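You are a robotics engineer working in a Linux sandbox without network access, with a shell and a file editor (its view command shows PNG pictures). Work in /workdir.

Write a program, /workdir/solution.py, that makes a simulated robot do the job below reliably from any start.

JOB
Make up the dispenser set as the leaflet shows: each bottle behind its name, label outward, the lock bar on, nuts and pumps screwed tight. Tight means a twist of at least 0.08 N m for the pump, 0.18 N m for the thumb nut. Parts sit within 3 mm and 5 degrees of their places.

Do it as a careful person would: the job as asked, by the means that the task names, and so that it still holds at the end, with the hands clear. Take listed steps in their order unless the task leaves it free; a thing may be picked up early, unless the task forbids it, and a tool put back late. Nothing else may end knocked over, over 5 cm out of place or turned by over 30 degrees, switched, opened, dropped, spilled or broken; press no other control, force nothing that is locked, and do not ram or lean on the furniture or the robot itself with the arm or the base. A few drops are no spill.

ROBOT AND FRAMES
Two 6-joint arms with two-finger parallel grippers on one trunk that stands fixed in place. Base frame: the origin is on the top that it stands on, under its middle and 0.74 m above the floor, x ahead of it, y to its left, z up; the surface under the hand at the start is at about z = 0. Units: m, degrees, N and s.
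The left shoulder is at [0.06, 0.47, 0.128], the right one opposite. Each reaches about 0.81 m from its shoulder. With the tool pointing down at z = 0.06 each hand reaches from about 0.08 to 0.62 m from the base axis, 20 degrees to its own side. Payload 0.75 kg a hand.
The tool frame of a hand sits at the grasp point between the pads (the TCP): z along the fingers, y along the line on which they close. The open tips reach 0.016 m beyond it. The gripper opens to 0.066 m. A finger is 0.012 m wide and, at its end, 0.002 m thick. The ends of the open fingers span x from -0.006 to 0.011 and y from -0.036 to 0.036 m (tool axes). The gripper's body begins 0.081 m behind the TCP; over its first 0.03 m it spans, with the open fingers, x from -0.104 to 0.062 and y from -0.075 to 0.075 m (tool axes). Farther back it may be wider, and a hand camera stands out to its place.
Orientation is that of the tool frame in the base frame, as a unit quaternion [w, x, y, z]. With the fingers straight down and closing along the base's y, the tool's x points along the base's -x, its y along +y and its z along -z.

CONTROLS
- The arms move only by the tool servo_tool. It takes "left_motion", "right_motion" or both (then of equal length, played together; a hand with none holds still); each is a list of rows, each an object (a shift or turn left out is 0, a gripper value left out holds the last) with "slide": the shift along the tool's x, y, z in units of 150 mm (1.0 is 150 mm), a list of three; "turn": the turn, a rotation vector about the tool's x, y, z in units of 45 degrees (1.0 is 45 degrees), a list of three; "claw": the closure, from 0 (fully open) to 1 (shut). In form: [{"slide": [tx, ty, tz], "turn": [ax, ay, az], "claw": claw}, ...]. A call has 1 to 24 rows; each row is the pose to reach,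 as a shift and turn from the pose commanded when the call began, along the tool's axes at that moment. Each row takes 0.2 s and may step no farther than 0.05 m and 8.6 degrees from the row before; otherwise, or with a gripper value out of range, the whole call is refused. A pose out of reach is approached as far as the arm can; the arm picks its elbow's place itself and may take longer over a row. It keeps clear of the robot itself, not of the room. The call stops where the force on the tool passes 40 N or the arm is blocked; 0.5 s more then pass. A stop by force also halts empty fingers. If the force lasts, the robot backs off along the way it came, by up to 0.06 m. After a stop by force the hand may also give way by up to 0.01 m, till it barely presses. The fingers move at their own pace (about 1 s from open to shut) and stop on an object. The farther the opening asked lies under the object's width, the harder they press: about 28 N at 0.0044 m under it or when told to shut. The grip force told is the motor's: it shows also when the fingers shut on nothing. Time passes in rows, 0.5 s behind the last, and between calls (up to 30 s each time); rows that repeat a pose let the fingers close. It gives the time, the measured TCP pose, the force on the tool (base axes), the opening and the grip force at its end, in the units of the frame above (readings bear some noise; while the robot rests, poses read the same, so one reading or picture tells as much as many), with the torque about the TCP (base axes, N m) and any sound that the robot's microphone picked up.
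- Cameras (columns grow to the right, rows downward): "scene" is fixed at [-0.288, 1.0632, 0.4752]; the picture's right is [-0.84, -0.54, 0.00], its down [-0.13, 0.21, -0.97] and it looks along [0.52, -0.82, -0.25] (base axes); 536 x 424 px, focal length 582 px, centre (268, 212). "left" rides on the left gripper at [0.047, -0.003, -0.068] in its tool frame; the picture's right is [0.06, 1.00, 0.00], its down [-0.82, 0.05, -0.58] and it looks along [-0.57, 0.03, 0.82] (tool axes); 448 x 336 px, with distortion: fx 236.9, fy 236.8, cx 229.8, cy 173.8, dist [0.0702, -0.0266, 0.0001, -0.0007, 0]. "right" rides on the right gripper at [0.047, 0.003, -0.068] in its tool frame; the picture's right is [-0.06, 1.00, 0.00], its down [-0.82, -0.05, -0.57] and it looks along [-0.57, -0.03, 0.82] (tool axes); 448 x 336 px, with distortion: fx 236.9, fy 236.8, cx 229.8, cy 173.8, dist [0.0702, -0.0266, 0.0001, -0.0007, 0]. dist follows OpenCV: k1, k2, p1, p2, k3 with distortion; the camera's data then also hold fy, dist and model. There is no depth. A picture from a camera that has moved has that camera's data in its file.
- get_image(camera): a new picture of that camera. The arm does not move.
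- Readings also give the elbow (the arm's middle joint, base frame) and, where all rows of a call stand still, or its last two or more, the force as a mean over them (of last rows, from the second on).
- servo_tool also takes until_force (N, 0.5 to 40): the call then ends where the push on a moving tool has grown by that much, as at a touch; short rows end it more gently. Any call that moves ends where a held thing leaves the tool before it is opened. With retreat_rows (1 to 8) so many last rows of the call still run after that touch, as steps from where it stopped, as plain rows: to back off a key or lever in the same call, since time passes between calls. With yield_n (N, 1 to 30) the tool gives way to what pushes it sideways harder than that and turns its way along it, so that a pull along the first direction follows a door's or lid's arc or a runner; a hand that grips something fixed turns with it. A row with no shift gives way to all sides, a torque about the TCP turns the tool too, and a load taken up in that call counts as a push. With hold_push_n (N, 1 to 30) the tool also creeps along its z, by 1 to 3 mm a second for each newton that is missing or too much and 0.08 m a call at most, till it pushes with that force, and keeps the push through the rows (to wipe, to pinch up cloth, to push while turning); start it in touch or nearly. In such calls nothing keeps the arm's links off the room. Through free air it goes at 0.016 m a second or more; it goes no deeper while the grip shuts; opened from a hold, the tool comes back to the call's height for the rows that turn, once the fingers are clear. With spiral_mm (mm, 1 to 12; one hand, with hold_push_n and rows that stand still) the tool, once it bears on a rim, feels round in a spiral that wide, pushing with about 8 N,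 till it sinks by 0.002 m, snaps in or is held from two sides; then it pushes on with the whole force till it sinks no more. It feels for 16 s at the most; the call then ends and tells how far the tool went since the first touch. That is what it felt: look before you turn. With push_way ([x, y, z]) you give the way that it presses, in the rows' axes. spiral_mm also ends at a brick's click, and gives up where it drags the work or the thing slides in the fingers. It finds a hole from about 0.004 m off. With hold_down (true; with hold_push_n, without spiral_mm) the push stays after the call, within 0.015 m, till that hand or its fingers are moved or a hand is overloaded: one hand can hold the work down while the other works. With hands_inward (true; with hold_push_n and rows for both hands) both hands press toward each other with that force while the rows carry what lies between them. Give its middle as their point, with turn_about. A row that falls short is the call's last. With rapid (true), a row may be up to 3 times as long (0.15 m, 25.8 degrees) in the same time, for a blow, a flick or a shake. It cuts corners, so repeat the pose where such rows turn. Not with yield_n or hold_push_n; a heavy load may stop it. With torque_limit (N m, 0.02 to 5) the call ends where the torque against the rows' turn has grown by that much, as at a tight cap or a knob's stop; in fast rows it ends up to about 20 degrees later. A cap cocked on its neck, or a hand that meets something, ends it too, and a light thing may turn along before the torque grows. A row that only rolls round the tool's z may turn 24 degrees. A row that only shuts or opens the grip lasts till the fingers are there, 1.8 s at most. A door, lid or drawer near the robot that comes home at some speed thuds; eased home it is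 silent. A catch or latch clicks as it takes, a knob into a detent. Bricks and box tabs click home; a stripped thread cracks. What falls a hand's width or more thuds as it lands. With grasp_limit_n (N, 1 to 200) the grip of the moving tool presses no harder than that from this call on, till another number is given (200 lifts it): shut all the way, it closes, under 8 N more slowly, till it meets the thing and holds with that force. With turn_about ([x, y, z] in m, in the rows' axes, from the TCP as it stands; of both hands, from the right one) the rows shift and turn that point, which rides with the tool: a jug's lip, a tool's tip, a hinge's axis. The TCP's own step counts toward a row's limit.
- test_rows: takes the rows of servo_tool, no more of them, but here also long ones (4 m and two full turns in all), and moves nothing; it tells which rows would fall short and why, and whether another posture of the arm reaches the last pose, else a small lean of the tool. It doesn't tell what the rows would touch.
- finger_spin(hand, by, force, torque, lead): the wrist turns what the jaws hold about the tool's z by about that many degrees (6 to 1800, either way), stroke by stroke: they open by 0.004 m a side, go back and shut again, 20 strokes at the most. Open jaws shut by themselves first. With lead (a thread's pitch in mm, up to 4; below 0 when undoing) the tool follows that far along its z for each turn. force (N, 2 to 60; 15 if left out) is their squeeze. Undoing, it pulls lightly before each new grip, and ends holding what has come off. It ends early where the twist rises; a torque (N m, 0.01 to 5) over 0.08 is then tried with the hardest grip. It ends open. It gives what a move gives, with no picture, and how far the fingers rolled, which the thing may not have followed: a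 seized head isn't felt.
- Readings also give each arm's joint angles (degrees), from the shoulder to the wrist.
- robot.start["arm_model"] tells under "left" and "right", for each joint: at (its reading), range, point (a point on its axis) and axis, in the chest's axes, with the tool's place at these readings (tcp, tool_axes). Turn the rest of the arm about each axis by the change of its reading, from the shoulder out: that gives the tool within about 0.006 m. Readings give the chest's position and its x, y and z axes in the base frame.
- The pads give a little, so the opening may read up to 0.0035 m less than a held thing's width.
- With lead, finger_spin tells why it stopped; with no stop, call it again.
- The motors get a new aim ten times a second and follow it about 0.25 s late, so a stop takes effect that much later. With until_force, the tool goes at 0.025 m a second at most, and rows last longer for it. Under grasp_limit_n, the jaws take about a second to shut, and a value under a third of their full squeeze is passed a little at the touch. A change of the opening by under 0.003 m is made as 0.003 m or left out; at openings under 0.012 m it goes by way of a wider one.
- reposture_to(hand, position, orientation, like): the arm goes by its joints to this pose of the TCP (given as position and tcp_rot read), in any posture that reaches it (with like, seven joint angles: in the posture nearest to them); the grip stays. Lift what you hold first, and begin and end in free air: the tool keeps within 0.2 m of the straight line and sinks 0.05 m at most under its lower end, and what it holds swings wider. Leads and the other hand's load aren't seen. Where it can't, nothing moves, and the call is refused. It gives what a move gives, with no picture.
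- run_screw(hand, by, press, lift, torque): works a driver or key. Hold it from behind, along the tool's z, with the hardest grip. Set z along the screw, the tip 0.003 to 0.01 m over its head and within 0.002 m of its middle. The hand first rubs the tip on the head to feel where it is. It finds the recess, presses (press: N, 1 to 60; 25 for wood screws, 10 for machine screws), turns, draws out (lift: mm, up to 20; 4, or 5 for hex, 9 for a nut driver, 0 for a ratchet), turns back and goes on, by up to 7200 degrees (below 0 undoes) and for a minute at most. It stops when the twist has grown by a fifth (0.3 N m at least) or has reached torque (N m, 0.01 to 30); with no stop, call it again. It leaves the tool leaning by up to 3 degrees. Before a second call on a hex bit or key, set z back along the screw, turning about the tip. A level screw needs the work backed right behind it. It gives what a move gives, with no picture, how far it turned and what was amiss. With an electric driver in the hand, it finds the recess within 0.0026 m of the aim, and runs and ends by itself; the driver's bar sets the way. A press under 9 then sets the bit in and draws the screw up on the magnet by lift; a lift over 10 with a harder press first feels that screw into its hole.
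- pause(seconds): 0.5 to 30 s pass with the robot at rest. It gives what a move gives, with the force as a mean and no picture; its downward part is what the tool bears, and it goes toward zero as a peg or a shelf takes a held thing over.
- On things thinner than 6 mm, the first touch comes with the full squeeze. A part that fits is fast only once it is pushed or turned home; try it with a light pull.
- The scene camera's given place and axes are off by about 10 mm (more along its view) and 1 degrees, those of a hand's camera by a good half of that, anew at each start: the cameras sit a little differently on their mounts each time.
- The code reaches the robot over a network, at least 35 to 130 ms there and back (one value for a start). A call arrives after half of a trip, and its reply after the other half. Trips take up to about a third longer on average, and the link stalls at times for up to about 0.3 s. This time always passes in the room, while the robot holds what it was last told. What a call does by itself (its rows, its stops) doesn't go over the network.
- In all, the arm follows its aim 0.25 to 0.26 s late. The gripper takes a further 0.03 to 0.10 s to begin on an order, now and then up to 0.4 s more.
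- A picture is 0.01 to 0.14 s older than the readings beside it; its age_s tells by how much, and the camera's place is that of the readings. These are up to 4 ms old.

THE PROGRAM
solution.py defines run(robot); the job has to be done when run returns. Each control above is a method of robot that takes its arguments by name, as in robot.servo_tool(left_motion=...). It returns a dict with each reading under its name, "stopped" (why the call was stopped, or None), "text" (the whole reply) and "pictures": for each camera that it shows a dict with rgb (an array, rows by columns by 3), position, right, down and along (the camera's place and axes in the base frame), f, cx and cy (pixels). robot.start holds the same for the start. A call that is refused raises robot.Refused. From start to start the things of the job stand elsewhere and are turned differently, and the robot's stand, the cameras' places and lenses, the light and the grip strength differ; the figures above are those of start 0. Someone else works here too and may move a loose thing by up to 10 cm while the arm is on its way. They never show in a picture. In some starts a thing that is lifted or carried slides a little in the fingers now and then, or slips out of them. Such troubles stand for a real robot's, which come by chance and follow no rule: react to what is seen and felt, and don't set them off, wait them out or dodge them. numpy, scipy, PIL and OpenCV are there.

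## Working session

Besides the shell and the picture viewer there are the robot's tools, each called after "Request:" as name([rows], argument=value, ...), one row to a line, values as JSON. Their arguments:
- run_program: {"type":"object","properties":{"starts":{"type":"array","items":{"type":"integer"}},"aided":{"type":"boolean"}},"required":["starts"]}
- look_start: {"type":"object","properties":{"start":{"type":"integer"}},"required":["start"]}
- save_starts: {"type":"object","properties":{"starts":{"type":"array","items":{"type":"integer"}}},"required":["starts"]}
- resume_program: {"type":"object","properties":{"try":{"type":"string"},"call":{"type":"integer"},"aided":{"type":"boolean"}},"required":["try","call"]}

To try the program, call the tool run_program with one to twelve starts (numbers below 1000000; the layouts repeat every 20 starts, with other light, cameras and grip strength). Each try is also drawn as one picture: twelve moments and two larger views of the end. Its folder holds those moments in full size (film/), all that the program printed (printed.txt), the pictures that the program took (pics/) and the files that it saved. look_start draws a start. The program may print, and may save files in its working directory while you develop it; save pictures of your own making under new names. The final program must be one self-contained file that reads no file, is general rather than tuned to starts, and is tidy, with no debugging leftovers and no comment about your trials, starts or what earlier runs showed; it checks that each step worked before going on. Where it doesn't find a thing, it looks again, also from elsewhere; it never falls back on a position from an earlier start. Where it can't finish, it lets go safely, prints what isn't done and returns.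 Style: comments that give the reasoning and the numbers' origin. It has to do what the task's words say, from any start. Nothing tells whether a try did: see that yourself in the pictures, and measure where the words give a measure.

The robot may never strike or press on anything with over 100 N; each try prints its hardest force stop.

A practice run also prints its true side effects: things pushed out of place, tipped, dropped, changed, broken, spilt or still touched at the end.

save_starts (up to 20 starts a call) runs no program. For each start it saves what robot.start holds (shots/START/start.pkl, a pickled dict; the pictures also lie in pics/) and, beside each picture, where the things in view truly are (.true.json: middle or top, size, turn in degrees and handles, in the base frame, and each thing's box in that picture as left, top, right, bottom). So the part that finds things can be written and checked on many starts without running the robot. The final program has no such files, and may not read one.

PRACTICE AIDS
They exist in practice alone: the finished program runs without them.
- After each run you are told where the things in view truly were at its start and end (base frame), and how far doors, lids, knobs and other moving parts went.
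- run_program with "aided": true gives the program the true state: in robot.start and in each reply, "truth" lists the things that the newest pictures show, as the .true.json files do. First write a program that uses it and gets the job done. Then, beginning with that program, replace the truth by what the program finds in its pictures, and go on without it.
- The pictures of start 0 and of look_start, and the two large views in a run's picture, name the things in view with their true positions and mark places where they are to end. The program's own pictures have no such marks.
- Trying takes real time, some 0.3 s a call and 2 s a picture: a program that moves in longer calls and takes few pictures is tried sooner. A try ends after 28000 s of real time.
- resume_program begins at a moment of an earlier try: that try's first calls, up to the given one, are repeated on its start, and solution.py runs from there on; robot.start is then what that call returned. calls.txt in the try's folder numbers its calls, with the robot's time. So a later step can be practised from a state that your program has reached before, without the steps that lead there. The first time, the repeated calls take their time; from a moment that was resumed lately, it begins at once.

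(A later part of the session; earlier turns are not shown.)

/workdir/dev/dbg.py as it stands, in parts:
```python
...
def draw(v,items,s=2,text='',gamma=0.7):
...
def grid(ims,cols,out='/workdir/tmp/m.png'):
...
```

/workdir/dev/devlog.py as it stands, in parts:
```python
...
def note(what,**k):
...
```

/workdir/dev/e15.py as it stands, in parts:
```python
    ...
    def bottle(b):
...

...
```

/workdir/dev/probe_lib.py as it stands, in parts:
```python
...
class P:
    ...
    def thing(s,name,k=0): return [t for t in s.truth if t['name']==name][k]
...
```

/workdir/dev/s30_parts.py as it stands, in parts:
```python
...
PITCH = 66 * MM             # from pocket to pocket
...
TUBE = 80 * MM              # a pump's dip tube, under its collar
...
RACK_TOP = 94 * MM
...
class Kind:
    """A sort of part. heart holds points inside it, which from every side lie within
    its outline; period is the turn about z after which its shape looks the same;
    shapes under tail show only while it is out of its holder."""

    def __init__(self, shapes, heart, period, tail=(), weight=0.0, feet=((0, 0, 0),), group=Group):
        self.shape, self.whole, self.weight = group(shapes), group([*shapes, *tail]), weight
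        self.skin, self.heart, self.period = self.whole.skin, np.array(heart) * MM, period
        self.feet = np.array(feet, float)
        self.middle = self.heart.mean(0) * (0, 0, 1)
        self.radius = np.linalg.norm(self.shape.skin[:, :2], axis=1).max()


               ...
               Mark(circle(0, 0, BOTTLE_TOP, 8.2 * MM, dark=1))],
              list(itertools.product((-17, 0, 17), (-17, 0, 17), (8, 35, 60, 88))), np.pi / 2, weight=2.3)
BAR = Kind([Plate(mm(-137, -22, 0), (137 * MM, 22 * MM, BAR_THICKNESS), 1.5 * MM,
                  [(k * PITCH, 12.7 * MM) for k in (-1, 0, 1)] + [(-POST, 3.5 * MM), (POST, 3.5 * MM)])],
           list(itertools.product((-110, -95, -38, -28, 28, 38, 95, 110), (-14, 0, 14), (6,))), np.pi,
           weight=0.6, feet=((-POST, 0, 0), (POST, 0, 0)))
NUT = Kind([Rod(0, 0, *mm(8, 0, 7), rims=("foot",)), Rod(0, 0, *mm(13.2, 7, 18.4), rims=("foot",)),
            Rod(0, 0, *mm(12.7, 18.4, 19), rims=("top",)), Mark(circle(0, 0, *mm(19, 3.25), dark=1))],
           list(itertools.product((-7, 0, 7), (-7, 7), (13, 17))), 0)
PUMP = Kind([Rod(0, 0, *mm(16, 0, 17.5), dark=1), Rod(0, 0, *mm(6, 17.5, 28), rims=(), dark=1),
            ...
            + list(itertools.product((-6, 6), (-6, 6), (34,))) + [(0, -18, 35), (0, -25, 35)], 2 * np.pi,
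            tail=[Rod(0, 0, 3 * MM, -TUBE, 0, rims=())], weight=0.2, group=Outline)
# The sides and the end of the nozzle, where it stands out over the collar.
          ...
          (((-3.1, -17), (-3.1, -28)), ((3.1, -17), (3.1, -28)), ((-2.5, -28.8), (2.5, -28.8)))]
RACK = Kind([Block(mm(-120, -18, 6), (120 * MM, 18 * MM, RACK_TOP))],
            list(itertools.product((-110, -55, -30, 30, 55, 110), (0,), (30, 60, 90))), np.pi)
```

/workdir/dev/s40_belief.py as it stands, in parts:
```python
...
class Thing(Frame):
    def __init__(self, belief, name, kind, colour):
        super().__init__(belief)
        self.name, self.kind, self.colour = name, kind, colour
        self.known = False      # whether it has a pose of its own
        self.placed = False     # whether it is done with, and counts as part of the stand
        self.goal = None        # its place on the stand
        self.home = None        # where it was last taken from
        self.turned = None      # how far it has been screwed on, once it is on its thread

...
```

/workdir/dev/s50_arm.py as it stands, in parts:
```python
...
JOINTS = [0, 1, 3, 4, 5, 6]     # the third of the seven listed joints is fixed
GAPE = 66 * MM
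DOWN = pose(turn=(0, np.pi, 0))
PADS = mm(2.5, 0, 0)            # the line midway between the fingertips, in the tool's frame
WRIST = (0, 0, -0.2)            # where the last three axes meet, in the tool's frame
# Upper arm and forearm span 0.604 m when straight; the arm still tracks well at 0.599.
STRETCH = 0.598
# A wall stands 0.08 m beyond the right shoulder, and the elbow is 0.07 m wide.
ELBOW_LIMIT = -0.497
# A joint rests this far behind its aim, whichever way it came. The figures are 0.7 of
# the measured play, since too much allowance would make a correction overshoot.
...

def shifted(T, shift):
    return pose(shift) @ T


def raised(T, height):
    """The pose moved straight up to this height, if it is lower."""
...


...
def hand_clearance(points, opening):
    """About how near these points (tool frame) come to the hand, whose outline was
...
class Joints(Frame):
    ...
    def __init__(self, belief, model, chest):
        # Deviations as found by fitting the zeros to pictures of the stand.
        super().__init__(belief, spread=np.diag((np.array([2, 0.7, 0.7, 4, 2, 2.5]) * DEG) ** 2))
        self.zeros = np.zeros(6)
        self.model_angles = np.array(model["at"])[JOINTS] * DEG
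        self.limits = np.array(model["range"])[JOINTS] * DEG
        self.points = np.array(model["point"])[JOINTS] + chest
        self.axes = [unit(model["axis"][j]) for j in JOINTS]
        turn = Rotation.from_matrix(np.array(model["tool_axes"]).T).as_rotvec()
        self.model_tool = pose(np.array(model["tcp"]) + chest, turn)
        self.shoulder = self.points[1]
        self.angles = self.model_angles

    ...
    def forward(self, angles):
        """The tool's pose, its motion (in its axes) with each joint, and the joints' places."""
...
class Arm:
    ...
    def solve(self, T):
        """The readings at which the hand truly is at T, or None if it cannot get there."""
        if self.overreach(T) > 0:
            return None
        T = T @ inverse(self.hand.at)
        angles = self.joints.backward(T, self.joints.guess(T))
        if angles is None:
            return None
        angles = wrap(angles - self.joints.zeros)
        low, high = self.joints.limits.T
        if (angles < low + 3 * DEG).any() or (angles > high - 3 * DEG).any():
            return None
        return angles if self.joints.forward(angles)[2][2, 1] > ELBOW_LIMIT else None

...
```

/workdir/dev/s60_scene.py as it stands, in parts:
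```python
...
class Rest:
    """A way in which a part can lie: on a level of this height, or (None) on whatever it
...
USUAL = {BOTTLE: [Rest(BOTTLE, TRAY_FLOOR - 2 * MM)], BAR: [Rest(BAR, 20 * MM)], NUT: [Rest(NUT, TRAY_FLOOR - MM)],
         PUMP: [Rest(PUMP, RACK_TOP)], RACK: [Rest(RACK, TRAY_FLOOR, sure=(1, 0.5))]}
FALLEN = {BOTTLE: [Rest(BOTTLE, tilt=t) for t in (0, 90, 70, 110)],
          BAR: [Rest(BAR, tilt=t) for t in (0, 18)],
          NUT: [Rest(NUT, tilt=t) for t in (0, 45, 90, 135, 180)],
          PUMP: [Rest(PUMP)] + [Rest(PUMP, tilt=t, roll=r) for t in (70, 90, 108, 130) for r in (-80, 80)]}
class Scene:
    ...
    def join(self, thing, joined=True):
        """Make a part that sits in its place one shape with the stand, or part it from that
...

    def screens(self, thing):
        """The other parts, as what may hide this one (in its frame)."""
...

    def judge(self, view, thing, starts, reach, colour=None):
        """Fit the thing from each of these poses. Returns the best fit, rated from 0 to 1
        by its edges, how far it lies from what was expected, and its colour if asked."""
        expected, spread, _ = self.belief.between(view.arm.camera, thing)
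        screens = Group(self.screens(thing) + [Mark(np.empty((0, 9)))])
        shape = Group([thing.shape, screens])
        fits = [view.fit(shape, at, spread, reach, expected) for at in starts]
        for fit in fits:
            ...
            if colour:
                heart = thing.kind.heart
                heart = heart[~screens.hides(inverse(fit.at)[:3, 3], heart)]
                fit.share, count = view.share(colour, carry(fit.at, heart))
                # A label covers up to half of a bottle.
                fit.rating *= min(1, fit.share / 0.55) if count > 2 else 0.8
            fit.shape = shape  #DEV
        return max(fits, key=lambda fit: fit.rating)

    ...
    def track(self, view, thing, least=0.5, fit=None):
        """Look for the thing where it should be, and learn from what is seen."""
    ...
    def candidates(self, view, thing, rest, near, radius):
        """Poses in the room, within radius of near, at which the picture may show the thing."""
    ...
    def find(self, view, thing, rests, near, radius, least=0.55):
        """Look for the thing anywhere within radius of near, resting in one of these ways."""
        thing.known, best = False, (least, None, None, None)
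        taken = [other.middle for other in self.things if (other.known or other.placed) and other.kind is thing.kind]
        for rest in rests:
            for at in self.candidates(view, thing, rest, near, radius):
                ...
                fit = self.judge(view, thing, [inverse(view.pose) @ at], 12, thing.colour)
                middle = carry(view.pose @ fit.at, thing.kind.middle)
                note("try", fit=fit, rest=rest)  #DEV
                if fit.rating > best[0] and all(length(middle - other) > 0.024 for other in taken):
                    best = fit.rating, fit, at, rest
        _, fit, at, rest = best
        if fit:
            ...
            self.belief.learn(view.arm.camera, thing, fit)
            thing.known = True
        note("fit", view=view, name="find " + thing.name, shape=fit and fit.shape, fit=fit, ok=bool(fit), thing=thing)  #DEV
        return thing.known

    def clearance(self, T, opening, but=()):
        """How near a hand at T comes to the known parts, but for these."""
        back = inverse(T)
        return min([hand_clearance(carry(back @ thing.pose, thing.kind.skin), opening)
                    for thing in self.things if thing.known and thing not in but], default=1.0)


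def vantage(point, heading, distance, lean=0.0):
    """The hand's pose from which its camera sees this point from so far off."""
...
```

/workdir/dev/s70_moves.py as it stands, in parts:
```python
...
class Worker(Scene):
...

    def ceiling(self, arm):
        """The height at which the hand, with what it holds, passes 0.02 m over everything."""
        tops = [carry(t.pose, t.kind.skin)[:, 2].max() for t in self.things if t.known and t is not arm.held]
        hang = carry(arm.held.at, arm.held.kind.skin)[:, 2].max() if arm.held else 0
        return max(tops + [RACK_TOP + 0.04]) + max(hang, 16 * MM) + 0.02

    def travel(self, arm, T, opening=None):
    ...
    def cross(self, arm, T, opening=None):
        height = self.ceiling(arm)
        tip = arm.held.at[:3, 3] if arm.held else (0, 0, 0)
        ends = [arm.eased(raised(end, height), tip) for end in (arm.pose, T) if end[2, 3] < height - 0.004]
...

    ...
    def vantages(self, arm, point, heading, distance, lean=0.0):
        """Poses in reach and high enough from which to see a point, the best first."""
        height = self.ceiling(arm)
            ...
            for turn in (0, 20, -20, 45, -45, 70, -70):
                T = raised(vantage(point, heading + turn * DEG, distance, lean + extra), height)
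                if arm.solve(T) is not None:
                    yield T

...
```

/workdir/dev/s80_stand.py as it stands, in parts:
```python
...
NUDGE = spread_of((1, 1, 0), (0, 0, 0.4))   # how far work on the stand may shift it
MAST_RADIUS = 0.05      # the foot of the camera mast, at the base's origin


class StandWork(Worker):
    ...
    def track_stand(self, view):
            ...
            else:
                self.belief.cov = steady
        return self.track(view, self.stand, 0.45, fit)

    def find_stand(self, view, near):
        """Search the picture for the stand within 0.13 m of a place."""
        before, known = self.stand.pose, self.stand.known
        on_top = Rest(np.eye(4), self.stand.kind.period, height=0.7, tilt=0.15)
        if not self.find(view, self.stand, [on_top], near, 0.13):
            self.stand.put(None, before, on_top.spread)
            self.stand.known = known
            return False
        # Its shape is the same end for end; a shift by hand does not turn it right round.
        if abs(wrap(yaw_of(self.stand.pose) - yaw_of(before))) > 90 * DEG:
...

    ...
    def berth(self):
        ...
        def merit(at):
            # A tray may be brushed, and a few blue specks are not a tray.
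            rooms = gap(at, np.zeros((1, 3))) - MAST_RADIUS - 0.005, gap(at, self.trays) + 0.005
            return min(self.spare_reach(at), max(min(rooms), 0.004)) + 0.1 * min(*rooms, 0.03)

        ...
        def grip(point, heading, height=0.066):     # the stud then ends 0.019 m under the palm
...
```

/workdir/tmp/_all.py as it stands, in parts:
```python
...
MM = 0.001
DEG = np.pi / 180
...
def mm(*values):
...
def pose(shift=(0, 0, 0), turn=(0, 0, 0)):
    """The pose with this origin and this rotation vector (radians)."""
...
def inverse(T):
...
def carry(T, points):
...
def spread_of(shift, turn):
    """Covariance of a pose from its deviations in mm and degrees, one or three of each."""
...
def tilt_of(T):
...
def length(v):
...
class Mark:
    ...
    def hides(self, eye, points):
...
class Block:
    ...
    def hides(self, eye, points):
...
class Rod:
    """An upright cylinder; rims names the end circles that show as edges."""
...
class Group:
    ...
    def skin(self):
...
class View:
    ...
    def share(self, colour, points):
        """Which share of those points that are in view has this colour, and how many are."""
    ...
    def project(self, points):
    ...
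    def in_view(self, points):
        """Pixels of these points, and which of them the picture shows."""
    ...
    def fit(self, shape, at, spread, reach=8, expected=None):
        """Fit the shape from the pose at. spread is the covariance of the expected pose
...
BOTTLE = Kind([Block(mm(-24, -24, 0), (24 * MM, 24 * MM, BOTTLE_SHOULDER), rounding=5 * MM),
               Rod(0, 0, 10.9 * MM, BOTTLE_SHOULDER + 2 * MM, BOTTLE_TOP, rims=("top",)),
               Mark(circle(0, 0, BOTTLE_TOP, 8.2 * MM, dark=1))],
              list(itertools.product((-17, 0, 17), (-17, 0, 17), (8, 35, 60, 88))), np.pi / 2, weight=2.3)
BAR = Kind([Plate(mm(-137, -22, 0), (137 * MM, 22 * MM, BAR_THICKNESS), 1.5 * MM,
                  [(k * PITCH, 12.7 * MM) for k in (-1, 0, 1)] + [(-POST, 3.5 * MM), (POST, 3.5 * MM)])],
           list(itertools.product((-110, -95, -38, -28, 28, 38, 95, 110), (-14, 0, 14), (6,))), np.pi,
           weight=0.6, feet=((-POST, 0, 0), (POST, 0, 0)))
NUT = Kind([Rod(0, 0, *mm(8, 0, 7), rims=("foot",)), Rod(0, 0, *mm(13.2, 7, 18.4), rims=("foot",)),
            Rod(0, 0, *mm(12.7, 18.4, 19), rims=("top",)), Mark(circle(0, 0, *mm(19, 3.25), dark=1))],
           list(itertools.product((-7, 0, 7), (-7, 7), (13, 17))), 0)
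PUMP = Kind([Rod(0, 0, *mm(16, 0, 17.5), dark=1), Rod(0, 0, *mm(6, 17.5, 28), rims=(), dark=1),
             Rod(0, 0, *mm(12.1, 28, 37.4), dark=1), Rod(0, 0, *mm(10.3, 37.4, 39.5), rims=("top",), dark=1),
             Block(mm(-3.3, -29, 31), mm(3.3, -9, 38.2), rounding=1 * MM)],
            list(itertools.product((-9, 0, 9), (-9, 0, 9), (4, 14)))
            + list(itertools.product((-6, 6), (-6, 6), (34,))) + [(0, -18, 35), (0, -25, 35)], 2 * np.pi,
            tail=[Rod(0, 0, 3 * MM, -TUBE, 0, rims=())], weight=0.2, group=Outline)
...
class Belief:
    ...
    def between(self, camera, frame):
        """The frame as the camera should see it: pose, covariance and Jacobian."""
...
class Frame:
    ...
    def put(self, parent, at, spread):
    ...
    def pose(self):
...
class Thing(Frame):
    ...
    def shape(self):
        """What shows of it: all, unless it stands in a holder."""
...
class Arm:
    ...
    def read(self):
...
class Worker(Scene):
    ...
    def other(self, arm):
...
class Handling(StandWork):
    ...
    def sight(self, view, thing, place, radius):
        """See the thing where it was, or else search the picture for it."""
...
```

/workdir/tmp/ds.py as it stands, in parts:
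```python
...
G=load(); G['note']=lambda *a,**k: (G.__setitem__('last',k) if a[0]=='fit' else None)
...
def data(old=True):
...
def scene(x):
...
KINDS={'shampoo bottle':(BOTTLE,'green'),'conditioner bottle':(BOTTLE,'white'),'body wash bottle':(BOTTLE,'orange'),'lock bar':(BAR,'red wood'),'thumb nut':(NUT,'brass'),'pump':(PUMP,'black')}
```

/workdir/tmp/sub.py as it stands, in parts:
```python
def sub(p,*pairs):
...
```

```bash
cd /workdir; cat tmp/sub.py; python3 - <<'E'
import sys; sys.path.insert(0,'tmp')
from sub import sub
sub('s60_scene.py','''    def judge(self, view, thing, starts, reach, colour=None):
        """Fit the thing from each of these poses. Returns the best fit, rated from 0 to 1
        by its edges, how far it lies from what was expected, and its colour if asked."""
        expected, spread, _ = self.belief.between(view.arm.camera, thing)
''','''    def judge(self, view, thing, starts, reach, colour=None, prior=None):
        """Fit the thing from each of these poses. Returns the best fit, rated from 0 to 1 by its
        edges and how far it lies from what was expected. In a search, where its colour is
        given, that counts too, and so does the share of it that is in sight."""
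        expected, spread = prior or self.belief.between(view.arm.camera, thing)[:2]
''','''                heart = thing.kind.heart
                heart = heart[~screens.hides(inverse(fit.at)[:3, 3], heart)]
                fit.share, count = view.share(colour, carry(fit.at, heart))
                # A label covers up to half of a bottle.
                fit.rating *= min(1, fit.share / 0.55) if count > 2 else 0.8
            fit.shape = shape  #DEV
''','''                eye, heart, skin = inverse(fit.at)[:3, 3], thing.kind.heart, thing.shape.skin[::7]
                fit.share, count = view.share(colour, carry(fit.at, heart[~screens.hides(eye, heart)]))
                fit.shown = (view.in_view(carry(fit.at, skin))[1] & ~screens.hides(eye, skin)).mean()
                # A label covers up to half of a bottle.
                fit.rating *= (min(1, fit.share / 0.55) if count > 2 else 0.8) * min(1, 0.5 + fit.shown)
            fit.shape = shape
''','''    def clearance(self''','''    def follow(self, thing, at, spread, views):
        """Fit a guess of the thing's pose in one picture after another. Returns how much they
        speak for it, their fits, and the pose and its covariance after all of them."""
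        fits = []
        for view in views:
            thing.put(None, at, spread)
            expected = inverse(view.pose) @ at
            fits.append(self.judge(view, thing, [expected], 12, thing.colour, (expected, spread)))
            at = view.pose @ fits[-1].at
            # The cameras' poses agree with each other to about 2 mm.
            spread = np.linalg.inv(np.linalg.inv(spread) + fits[-1].info) + spread_of(2, 1)
        # Wrong guesses are rated about 0.4, and what is out of sight tells nothing.
        return sum((fit.rating - 0.4) * fit.shown for fit in fits), fits, at, spread

    def examine(self, thing, views, near, radius):
        """Search the first of these pictures for the thing, lying in any way, and take the
        guess that all of them fit best. Tells for each whether it bears that out."""
        loose = spread_of(5, 6)
        guesses = [(thing.pose, loose)] + ([] if thing.goal is None else [(self.stand.pose @ thing.goal, loose)])
        thing.known = False
        guesses += [(at, rest.spread) for rest in FALLEN[thing.kind]
                    for at in self.candidates(views[0], thing, rest, near, radius)]
        firsts = [self.follow(thing, *guess, views[:1]) for guess in guesses]
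        firsts = sorted((first for first in firsts if self.vacant(thing, first[2])), key=lambda first: -first[0])
        _, fits, at, spread = max((self.follow(thing, at, loose, views) for _, _, at, _ in firsts[:12]),
                                  key=lambda result: result[0], default=(0, [], guesses[0][0], loose))
        thing.put(None, at, spread)
        note("examine", views=views, fits=fits, thing=thing)  #DEV
        return [fit.rating > 0.48 for fit in fits] or [False]

    def vacant(self, thing, at):
        """Whether no other part of its kind is known to be at this pose."""
        return all(length(carry(at, thing.kind.middle) - other.middle) > 0.024 for other in self.things
                   if (other.known or other.placed) and other.kind is thing.kind)

    def clearance(self''','''        taken = [other.middle for other in self.things if (other.known or other.placed) and other.kind is thing.kind]
''','','''                middle = carry(view.pose @ fit.at, thing.kind.middle)
                note("try", fit=fit, rest=rest)  #DEV
                if fit.rating > best[0] and all(length(middle - other) > 0.024 for other in taken):
''','''                if fit.rating > best[0] and self.vacant(thing, view.pose @ fit.at):
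''')
E
cat > tmp/q3.py <<'E'
from ds import *
want=sys.argv[1]; part=int(sys.argv[2]) if len(sys.argv)>2 else None; only=sys.argv[3:] 
CENTRE={BOTTLE:mm(0,0,61.5),NUT:mm(0,0,9.5),PUMP:mm(0,-6.5,-20.3),BAR:mm(0,0,4)}
D=[x for x in data(False) if x['item'] and want in x['item']['name'] and (x['item']['tilt']>3 or want in('nut','bar') or want=='bottle' and abs(x['item']['centre'][1])<.3)]
Gs={}
for x in D: Gs.setdefault((x['start'],tuple(x['item']['centre'])),[]).append(x)
Gs=list(Gs.values())
if only: Gs=[g for g in Gs if '%s/%d'%(g[0]['start'],g[0]['call']) in only]
elif part is not None: Gs=Gs[part::2]
ims=[]
for g in Gs:
    S,_=scene(g[0]); it=g[0]['item']; kind,col=KINDS[it['name']]
    t=Thing(S.belief,it['name'],kind,col); S.things.append(t); t0=time.time()
    G['note']=lambda w,**k: G.__setitem__('last',k)
    views=[]; line='%s/%d t%.0f z%.0f:'%(g[0]['start'],g[0]['call'],it['tilt'],it['centre'][2]*1000)
    for k,x in enumerate(g):
        views.insert(0,scene(x)[1])
        r=S.examine(t,views,np.array(it['centre'])+(.015,-.015,0),.1 if k==0 else .05); T=t.pose
        e=min((length(carry(T,CENTRE[kind])-u['centre'])*1000,tilt_of(T)/DEG-u['tilt']) for u in x['truth']+[it] if u['name']==it['name'])
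        good=e[0]<18 and abs(e[1])<15
        line+=' | %s %.0fmm %.0fdeg %s'%('ok' if good else 'BAD',*e,' '.join('%.2f'%f.rating for f in G['last']['fits']))
    print(line,'%.0fs'%(time.time()-t0),flush=True)
    if not good or sum(r)<2 or only: ims+=[draw(v,[(f.shape,f.at,(0,255,0) if good else (0,0,255))],1,line[:20]) for v,f in zip(views,G['last']['fits'])]+[np.zeros((336,448,3),np.uint8)]*(3-len(views))
if ims: grid(ims[:12],3,'/workdir/tmp/m%s.png'%('' if not part else part))
E
cd tmp; (timeout 560 python3 q3.py pump 0 > o1.txt 2>&1 &) ; timeout 560 python3 q3.py pump 1 > o2.txt 2>&1; sleep 20; cat o1.txt o2.txt
```

```text
def sub(p,*pairs):
    p='/workdir/dev/'+p; s=open(p).read()
    for a,b in zip(pairs[::2],pairs[1::2]):
        assert s.count(a)==1,(p,a,s.count(a))
        s=s.replace(a,b)
    open(p,'w').write(s)
101/255 t90 z13: | ok 7mm -7deg 0.74 | ok 1mm 0deg 0.76 0.63 | ok 2mm -3deg 0.61 0.69 0.70 11s
105/230 t92 z20: | ok 7mm -5deg 0.73 | ok 7mm -5deg 0.76 0.72 | ok 6mm -4deg 0.64 0.73 0.71 34s
106/228 t90 z19: | ok 6mm -7deg 0.66 | ok 9mm -12deg 0.71 0.66 | ok 9mm -11deg 0.60 0.64 0.66 26s
13/248 t88 z25: | ok 7mm -14deg 0.66 | ok 9mm -6deg 0.62 0.65 | ok 6mm -1deg 0.65 0.54 0.57 31s
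14/240 t90 z16: | ok 7mm -14deg 0.67 | ok 8mm -6deg 0.78 0.67 | ok 3mm -0deg 0.66 0.75 0.64 20s
101/268 t98 z19: | ok 2mm 4deg 0.73 | ok 2mm -2deg 0.75 0.70 | ok 2mm -1deg 0.66 0.72 0.69 18s
105/236 t90 z26: | ok 7mm -4deg 0.73 | ok 6mm -3deg 0.67 0.72 | BAD 18mm -12deg 0.57 0.63 0.58 20s
13/242 t92 z21: | BAD 12mm -18deg 0.68 | ok 5mm 0deg 0.61 0.69 | ok 6mm -4deg 0.68 0.56 0.72 36s
13/254 t90 z13: | ok 7mm -5deg 0.73 | ok 9mm -7deg 0.82 0.69 | ok 8mm -6deg 0.69 0.74 0.70 18s
14/246 t83 z48: | ok 12mm 3deg 0.72 | ok 12mm -1deg 0.65 0.67 | ok 14mm 0deg 0.72 0.69 0.72 18s
```

```bash
cd /workdir/tmp; python3 - <<'E'
s=open('q3.py').read()
s=s.replace("ims+=[draw(v,[(f.shape,f.at,(0,255,0) if good else (0,0,255))],1,line[:20]) for v,f in zip(views,G['last']['fits'])]+[np.zeros((336,448,3),np.uint8)]*(3-len(views))",
"ims+=[zoom(v,f,good,line[:20]) for v,f in zip(views,G['last']['fits'])]+[np.zeros((400,400,3),np.uint8)]*(3-len(views))")
s=s.replace("ims=[]\n","""ims=[]
def zoom(v,f,good,text):
    im=cv2.copyMakeBorder(draw(v,[(f.shape,f.at,(0,255,0) if good else (0,0,255))],2),400,400,400,400,0)
    c=np.clip(v.project(carry(f.at,CENTRE[kind])),0,(447,335)).astype(int)*2+400
    im=im[c[1]-200:c[1]+200,c[0]-200:c[0]+200].copy(); cv2.putText(im,text,(4,390),0,.6,(0,255,255),1); return im
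""")
open('q3.py','w').write(s)
E
python3 q3.py pump 0 106/228 105/236 13/254
```

```text
105/236 t90 z26: | ok 7mm -4deg 0.73 | ok 6mm -3deg 0.67 0.72 | BAD 18mm -12deg 0.57 0.63 0.58 18s
106/228 t90 z19: | ok 6mm -7deg 0.66 | ok 9mm -12deg 0.71 0.66 | ok 9mm -11deg 0.60 0.64 0.66 25s
13/254 t90 z13: | ok 7mm -5deg 0.73 | ok 9mm -7deg 0.82 0.69 | ok 8mm -6deg 0.69 0.74 0.70 17s
```

View /workdir/tmp/m.png

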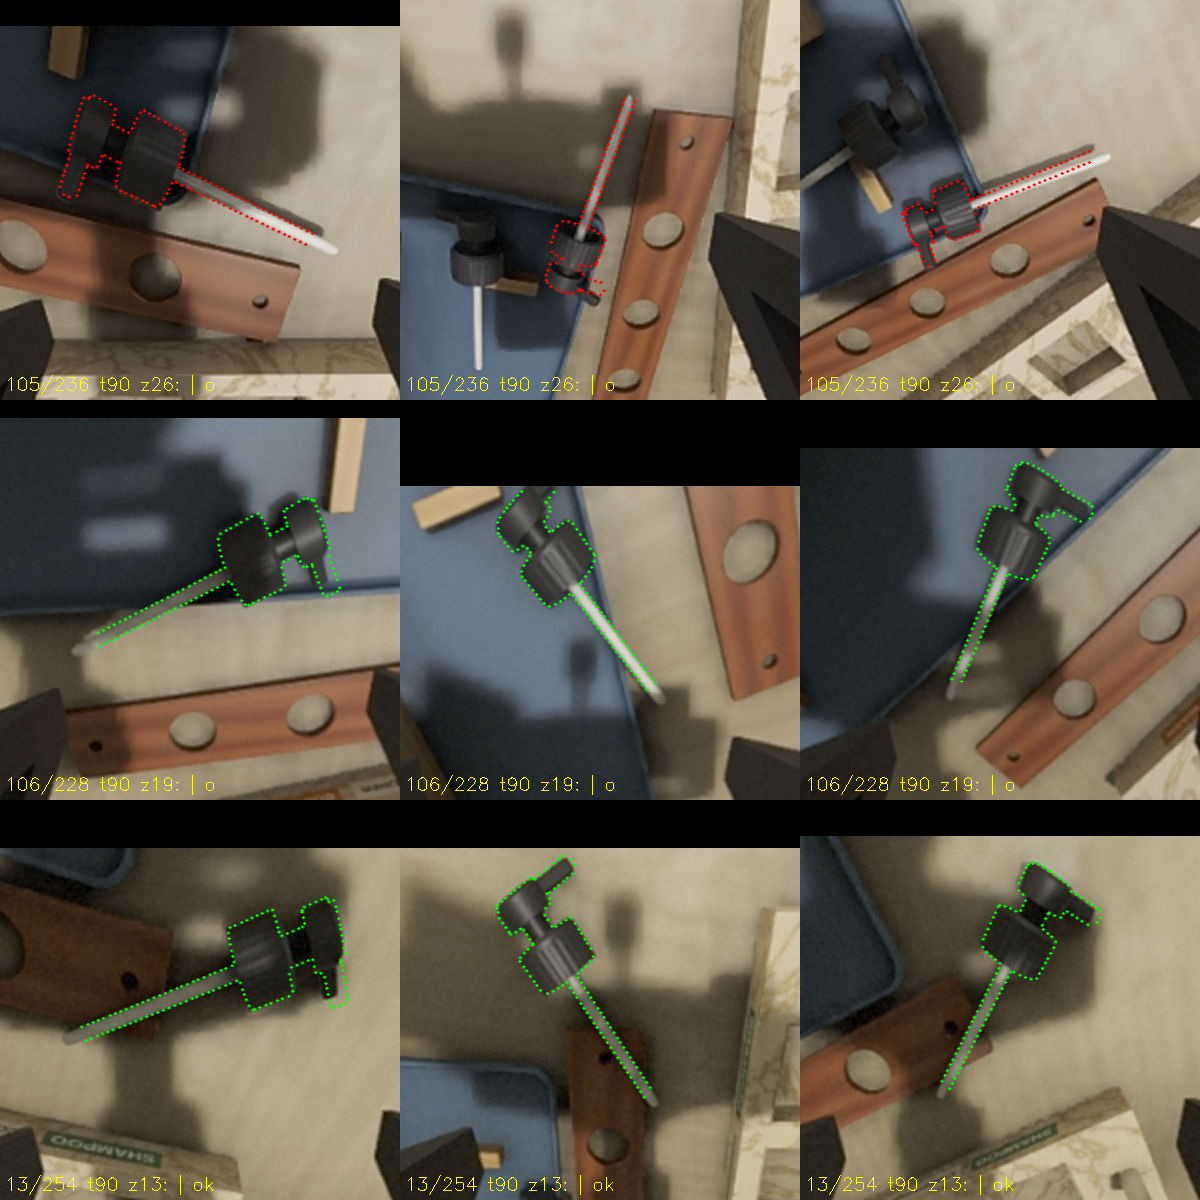

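```bash
cd /workdir; python3 - <<'E'
import sys; sys.path.insert(0,'tmp')
from sub import sub
sub('s30_parts.py','tail=[Rod(0, 0, 3 * MM, -TUBE, 0, rims=())]','tail=[Rod(0, 0, *mm(3, -78, 0), rims=()), Rod(0, 0, 2 * MM, -TUBE, -78 * MM, rims=("foot",))]')
sub('s60_scene.py','''+ spread_of(2, 1)
''','''+ spread_of(2, 3)
''')
E
cd tmp; (timeout 560 python3 q3.py pump 0 > o1.txt 2>&1 &) ; timeout 560 python3 q3.py pump 1 > o2.txt 2>&1; sleep 20; cat o1.txt o2.txt; python3 - <<'E'
from ds import *
for x in data(False):
    if x['item'] and x['item']['name']=='pump' and x['call'] in (254,228,236): print(x['start'],x['item'])
E
```

```text
101/255 t90 z13: | ok 6mm -7deg 0.73 | ok 2mm 0deg 0.73 0.67 | ok 3mm -5deg 0.61 0.71 0.67 11s
105/230 t92 z20: | ok 6mm -5deg 0.73 | ok 6mm -4deg 0.75 0.72 | ok 6mm -4deg 0.61 0.75 0.75 36s
106/228 t90 z19: | ok 6mm -5deg 0.64 | ok 6mm -8deg 0.71 0.65 | ok 8mm -10deg 0.61 0.69 0.65 28s
13/248 t88 z25: | ok 12mm -6deg 0.71 | ok 9mm -5deg 0.64 0.70 | ok 11mm -6deg 0.65 0.64 0.69 32s
14/240 t90 z16: | ok 9mm -7deg 0.67 | ok 10mm -8deg 0.78 0.69 | ok 5mm -4deg 0.66 0.76 0.67 21s
101/268 t98 z19: | ok 2mm 4deg 0.73 | ok 3mm -0deg 0.74 0.71 | ok 2mm -1deg 0.63 0.73 0.71 18s
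105/236 t90 z26: | ok 6mm -3deg 0.72 | ok 5mm -2deg 0.68 0.71 | ok 17mm -12deg 0.56 0.65 0.57 21s
13/242 t92 z21: | ok 6mm -14deg 0.61 | ok 5mm 1deg 0.60 0.71 | ok 4mm -0deg 0.66 0.59 0.70 37s
13/254 t90 z13: | ok 7mm -4deg 0.73 | ok 9mm -6deg 0.82 0.72 | ok 8mm -5deg 0.69 0.80 0.72 17s
14/246 t83 z48: | ok 10mm 3deg 0.71 | ok 10mm -1deg 0.59 0.68 | ok 13mm 1deg 0.73 0.67 0.71 19s
105 {'name': 'pump', 'centre': [0.353, -0.285, 0.074], 'size': [0.032, 0.045, 0.12], 'yaw': -98.0, 'tilt': 0, 'foot_top_z': [0.014, 0.134]}
105 {'name': 'pump', 'centre': [0.213, -0.128, 0.026], 'size': [0.032, 0.045, 0.12], 'yaw': -103.0, 'tilt': 90, 'foot_top_z': [-0.001, 0.052]}
106 {'name': 'pump', 'centre': [0.341, -0.153, 0.019], 'size': [0.032, 0.045, 0.12], 'yaw': -69.0, 'tilt': 90, 'foot_top_z': [-0.005, 0.044]}
13 {'name': 'pump', 'centre': [0.146, -0.128, 0.013], 'size': [0.032, 0.045, 0.12], 'yaw': -46.0, 'tilt': 90, 'foot_top_z': [-0.011, 0.038]}
14 {'name': 'pump', 'centre': [0.28, -0.275, 0.074], 'size': [0.032, 0.045, 0.12], 'yaw': -91.0, 'tilt': 0, 'foot_top_z': [0.014, 0.134]}
```

```bash
cd /workdir; python3 - <<'E'
import sys; sys.path.insert(0,'tmp')
from sub import sub
sub('s30_parts.py','''    shapes under tail show only while it is out of its holder."""

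    def __init__(self, shapes, heart, period, tail=(), weight=0.0, feet=((0, 0, 0),), group=Group):
''','''    shapes under tail show only while it is out of its holder. hold gives (mm) its width
    between the pads, the opening to come with, and the height for a slanting grip."""

    def __init__(self, shapes, heart, period, hold=(0, 0, 0), weight=0.0, feet=((0, 0, 0),), tail=(), group=Group):
''','''        self.radius = np.linalg.norm(self.shape.skin[:, :2], axis=1).max()
''','''        self.size = length(np.ptp(self.skin, axis=0))
        self.width, self.opening, self.waist = mm(*hold)
''','''(8, 35, 60, 88))), np.pi / 2, weight=2.3)''','''(8, 35, 60, 88))), np.pi / 2,
              hold=(48, 66, 58), weight=2.3)''',
'''           weight=0.6, feet''','''           hold=(44, 56, 4), weight=0.6, feet''',
'''(13, 17))), 0)''','''(13, 17))), 0, hold=(26, 42, 13))''',
'''            tail=[Rod(0, 0, *mm(3, -78, 0), rims=()), Rod(0, 0, 2 * MM, -TUBE, -78 * MM, rims=("foot",))], weight=0.2, group=Outline)''',
'''            hold=(32, 46, 9), weight=0.2, group=Outline,
            tail=[Rod(0, 0, *mm(3, -78, 0), rims=()), Rod(0, 0, 2 * MM, -TUBE, -78 * MM, rims=("foot",))])''',
'''RACK = Kind(''','''MAST = Rod(0, 0, 0.05, 0, 0.3)      # the robot's camera mast, as wide as its foot
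RACK = Kind(''')
sub('s40_belief.py','''        self.home = None        # where it was last taken from
''','''        self.home = None        # where it was first taken from
        self.touched = False    # whether a hand has been at it, so that it may lie in any way
''')
sub('s50_arm.py','''PADS = mm(2.5, 0, 0)            # the line midway between the fingertips, in the tool's frame
''','''PADS = mm(2.5, 0, 0)            # the line midway between the fingertips, in the tool's frame
PINCH = mm(2.5, 0, 12)          # the point on it at which they bear
# The corners of the fingertips, and those of the gripper's body, rail and camera.
TIPS = mm(*itertools.product((-2.5, 7.5), (-1, 1), (16,)))
CORNERS = mm(*itertools.product((-110, 35), (-28, 28), (-88,)), *itertools.product((-16, 16), (-77, 77), (-79,)),
             (68, 0, -83), (63, 0, -72))
''','''def shifted(T, shift):''','''def lean_of(T):
    """How far the fingers are from pointing straight down."""
    return np.pi - tilt_of(T)


def shifted(T, shift):''',
'''        self.limits = np.array(model["range"])[JOINTS] * DEG
''','''        self.limits = np.array(model["range"])[JOINTS] * DEG
        self.limits[4, 0] = 12 * DEG    # with a straight wrist, small moves would spin the forearm
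''','''        return angles if self.joints.forward(angles)[2][2, 1] > ELBOW_LIMIT else None''',
'''        return angles if self.joints.forward(angles)[2][2:5, 1].min() > ELBOW_LIMIT else None''',
'''# A wall stands 0.08 m beyond the right shoulder, and the elbow is 0.07 m wide.''','''# A wall stands 0.08 m beyond the right shoulder, and elbow and wrist are 0.07 m wide.''')
sub('s60_scene.py','''        thing.known, best = False, (least, None, None, None)
''','''        best, before, known = (least, None, None, None), thing.pose, thing.known
        thing.known = False
''','''            thing.known = True
        note("fit", view=view, name="find " + thing.name, shape=fit and fit.shape, fit=fit, ok=bool(fit), thing=thing)  #DEV
        return thing.known
''','''        else:       # it may only be hidden
            thing.put(None, before, spread_of(5, (1, 1, 3)))
        thing.known = known or bool(fit)
        note("fit", view=view, name="find " + thing.name, shape=fit and fit.shape, fit=fit, ok=bool(fit), thing=thing)  #DEV
        return bool(fit)
''','''        guesses += [(at, rest.spread) for rest in FALLEN[thing.kind]
''','''        guesses += [(at, rest.spread) for rest in FALLEN[thing.kind]
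''','''        """How near a hand at T comes to the known parts, but for these."""
        back = inverse(T)
        return min([hand_clearance(carry(back @ thing.pose, thing.kind.skin), opening)
                    for thing in self.things if thing.known and thing not in but], default=1.0)
''','''        """How near a hand at T comes to the mast and to the known parts, but for one."""
        return hand_clearance(carry(inverse(T), self.obstacles(but)), opening)

    def obstacles(self, but=None):
        return np.vstack([MAST.skin] + [carry(t.pose, t.kind.skin) for t in self.things if t.known and t is not but])
''','''opening, but=()):''','''opening, but=None):''',
'''            fit.shape = shape
''','''            fit.shape = shape  #DEV
''','''        _, fits, at, spread = max((self.follow(thing, at, loose, views) for _, _, at, _ in firsts[:12]),''',
'''        _, fits, at, spread = max((self.follow(thing, at, loose, views[::-1]) for _, _, at, _ in firsts[:12]),''',
'''        """Search the first of these pictures for the thing, lying in any way, and take the
        guess that all of them fit best. Tells for each whether it bears that out."""''',
'''        """Search the first of these pictures for the thing, lying in any way, and take the
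        guess that all of them fit best. Tells how many of them bear that out."""''',
'''        note("examine", views=views, fits=fits, thing=thing)  #DEV
        return [fit.rating > 0.48 for fit in fits] or [False]''','''        note("examine", views=views, fits=fits[::-1], thing=thing)  #DEV
        return sum(fit.rating > 0.48 for fit in fits)''',
'''FALLEN = {BOTTLE: [Rest(BOTTLE, tilt=t) for t in (0, 90, 70, 110)],
          BAR: [Rest(BAR, tilt=t) for t in (0, 18)],''','''FALLEN = {BOTTLE: [Rest(BOTTLE, tilt=t) for t in (0, 90, 70, 110)],
          BAR: USUAL[BAR] + [Rest(BAR, tilt=t) for t in (0, 18)],''')
sub('s70_moves.py','''    def ceiling(self, arm):
        """The height at which the hand, with what it holds, passes 0.02 m over everything."""
        tops = [carry(t.pose, t.kind.skin)[:, 2].max() for t in self.things if t.known and t is not arm.held]
        hang = carry(arm.held.at, arm.held.kind.skin)[:, 2].max() if arm.held else 0
        return max(tops + [RACK_TOP + 0.04]) + max(hang, 16 * MM) + 0.02
''','''    def ceiling(self, arm, *poses):
        """The height at which the hand with what it holds, turned as it is or as in these
        poses, passes 0.02 m over everything."""
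        tops = [carry(t.pose, t.kind.skin)[:, 2].max() for t in self.things if t.known and t is not arm.held]
        # Parts not seen yet are no higher than a pump in its rack, lost ones than a pump on a neck.
        tops.append(0.175 if any(t.touched and not (t.known or t.placed) for t in self.things) else RACK_TOP + 0.04)
        load = [carry(arm.held.at, arm.held.kind.skin)] if arm.held else []
        points = np.vstack([TIPS, CORNERS, *load])
        return max(tops) + max(-(points @ T[2, :3]).min() for T in (arm.pose, *poses)) + 0.02
''','''        height = self.ceiling(arm)
        tip = ''','''        height = self.ceiling(arm, T)
        tip = ''','''        """Poses in reach and high enough from which to see a point, the best first."""''',
'''        """Poses in reach and in the clear from which to see a point, the best first."""''',
'''                T = raised(vantage(point, heading + turn * DEG, distance, lean + extra), height)
''','''                T = vantage(point, heading + turn * DEG, distance, lean + extra)
                if T[2, 3] < height and (arm.held or self.clearance(T, GAPE) < 0.03):
                    T = raised(T, height)
''')
sub('s80_stand.py','''MAST_RADIUS = 0.05      # the foot of the camera mast, at the base's origin
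''','','MAST_RADIUS - 0.005','MAST.radius - 0.005',
'''                self.belief.cov = steady
        return self.track(view, self.stand, 0.45, fit)
''','''                self.belief.cov = steady
        if 0.45 < fit.rating < 0.65:    # one pocket along, half of its edges fit as well
            matches = [view.fit(self.stand.shape, fit.at @ pose((x, 0, 0)), 25 * NUDGE + spread_of(1, 0.3)).match
                       for x in (0, -PITCH, PITCH)]
            note("alias", matches=np.array(matches))  #DEV
            if max(matches) > matches[0] + 0.08:
                return False
        return self.track(view, self.stand, 0.45, fit)
''','''        before, known = self.stand.pose, self.stand.known
        on_top = Rest(np.eye(4), self.stand.kind.period, height=0.7, tilt=0.15)
        if not self.find(view, self.stand, [on_top], near, 0.13):
            self.stand.put(None, before, on_top.spread)
            self.stand.known = known
            return False
''','''        before = self.stand.pose
        if not self.find(view, self.stand, [Rest(self.stand.kind, 0, sure=(0.7, 0.15))], near, 0.13):
            return False
''')
E
grep -n "def find" -A22 dev/s60_scene.py | sed -n 22,60p
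```

```text
74-
75-    def screens(self, thing):
--
165:    def find(self, view, thing, rests, near, radius, least=0.55):
166-        """Look for the thing anywhere within radius of near, resting in one of these ways."""
167-        best, before, known = (least, None, None, None), thing.pose, thing.known
168-        thing.known = False
169-        for rest in rests:
170-            for at in self.candidates(view, thing, rest, near, radius):
171-                thing.put(None, at, rest.spread)
172-                fit = self.judge(view, thing, [inverse(view.pose) @ at], 12, thing.colour)
173-                if fit.rating > best[0] and self.vacant(thing, view.pose @ fit.at):
174-                    best = fit.rating, fit, at, rest
175-        _, fit, at, rest = best
176-        if fit:
177-            thing.put(None, at, rest.spread)
178-            self.belief.learn(view.arm.camera, thing, fit)
179-        else:       # it may only be hidden
180-            thing.put(None, before, spread_of(5, (1, 1, 3)))
181-        thing.known = known or bool(fit)
182-        note("fit", view=view, name="find " + thing.name, shape=fit and fit.shape, fit=fit, ok=bool(fit), thing=thing)  #DEV
183-        return bool(fit)
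184-
185-    def follow(self, thing, at, spread, views):
186-        """Fit a guess of the thing's pose in one picture after another. Returns how much they
187-        speak for it, their fits, and the pose and its covariance after all of them."""
```

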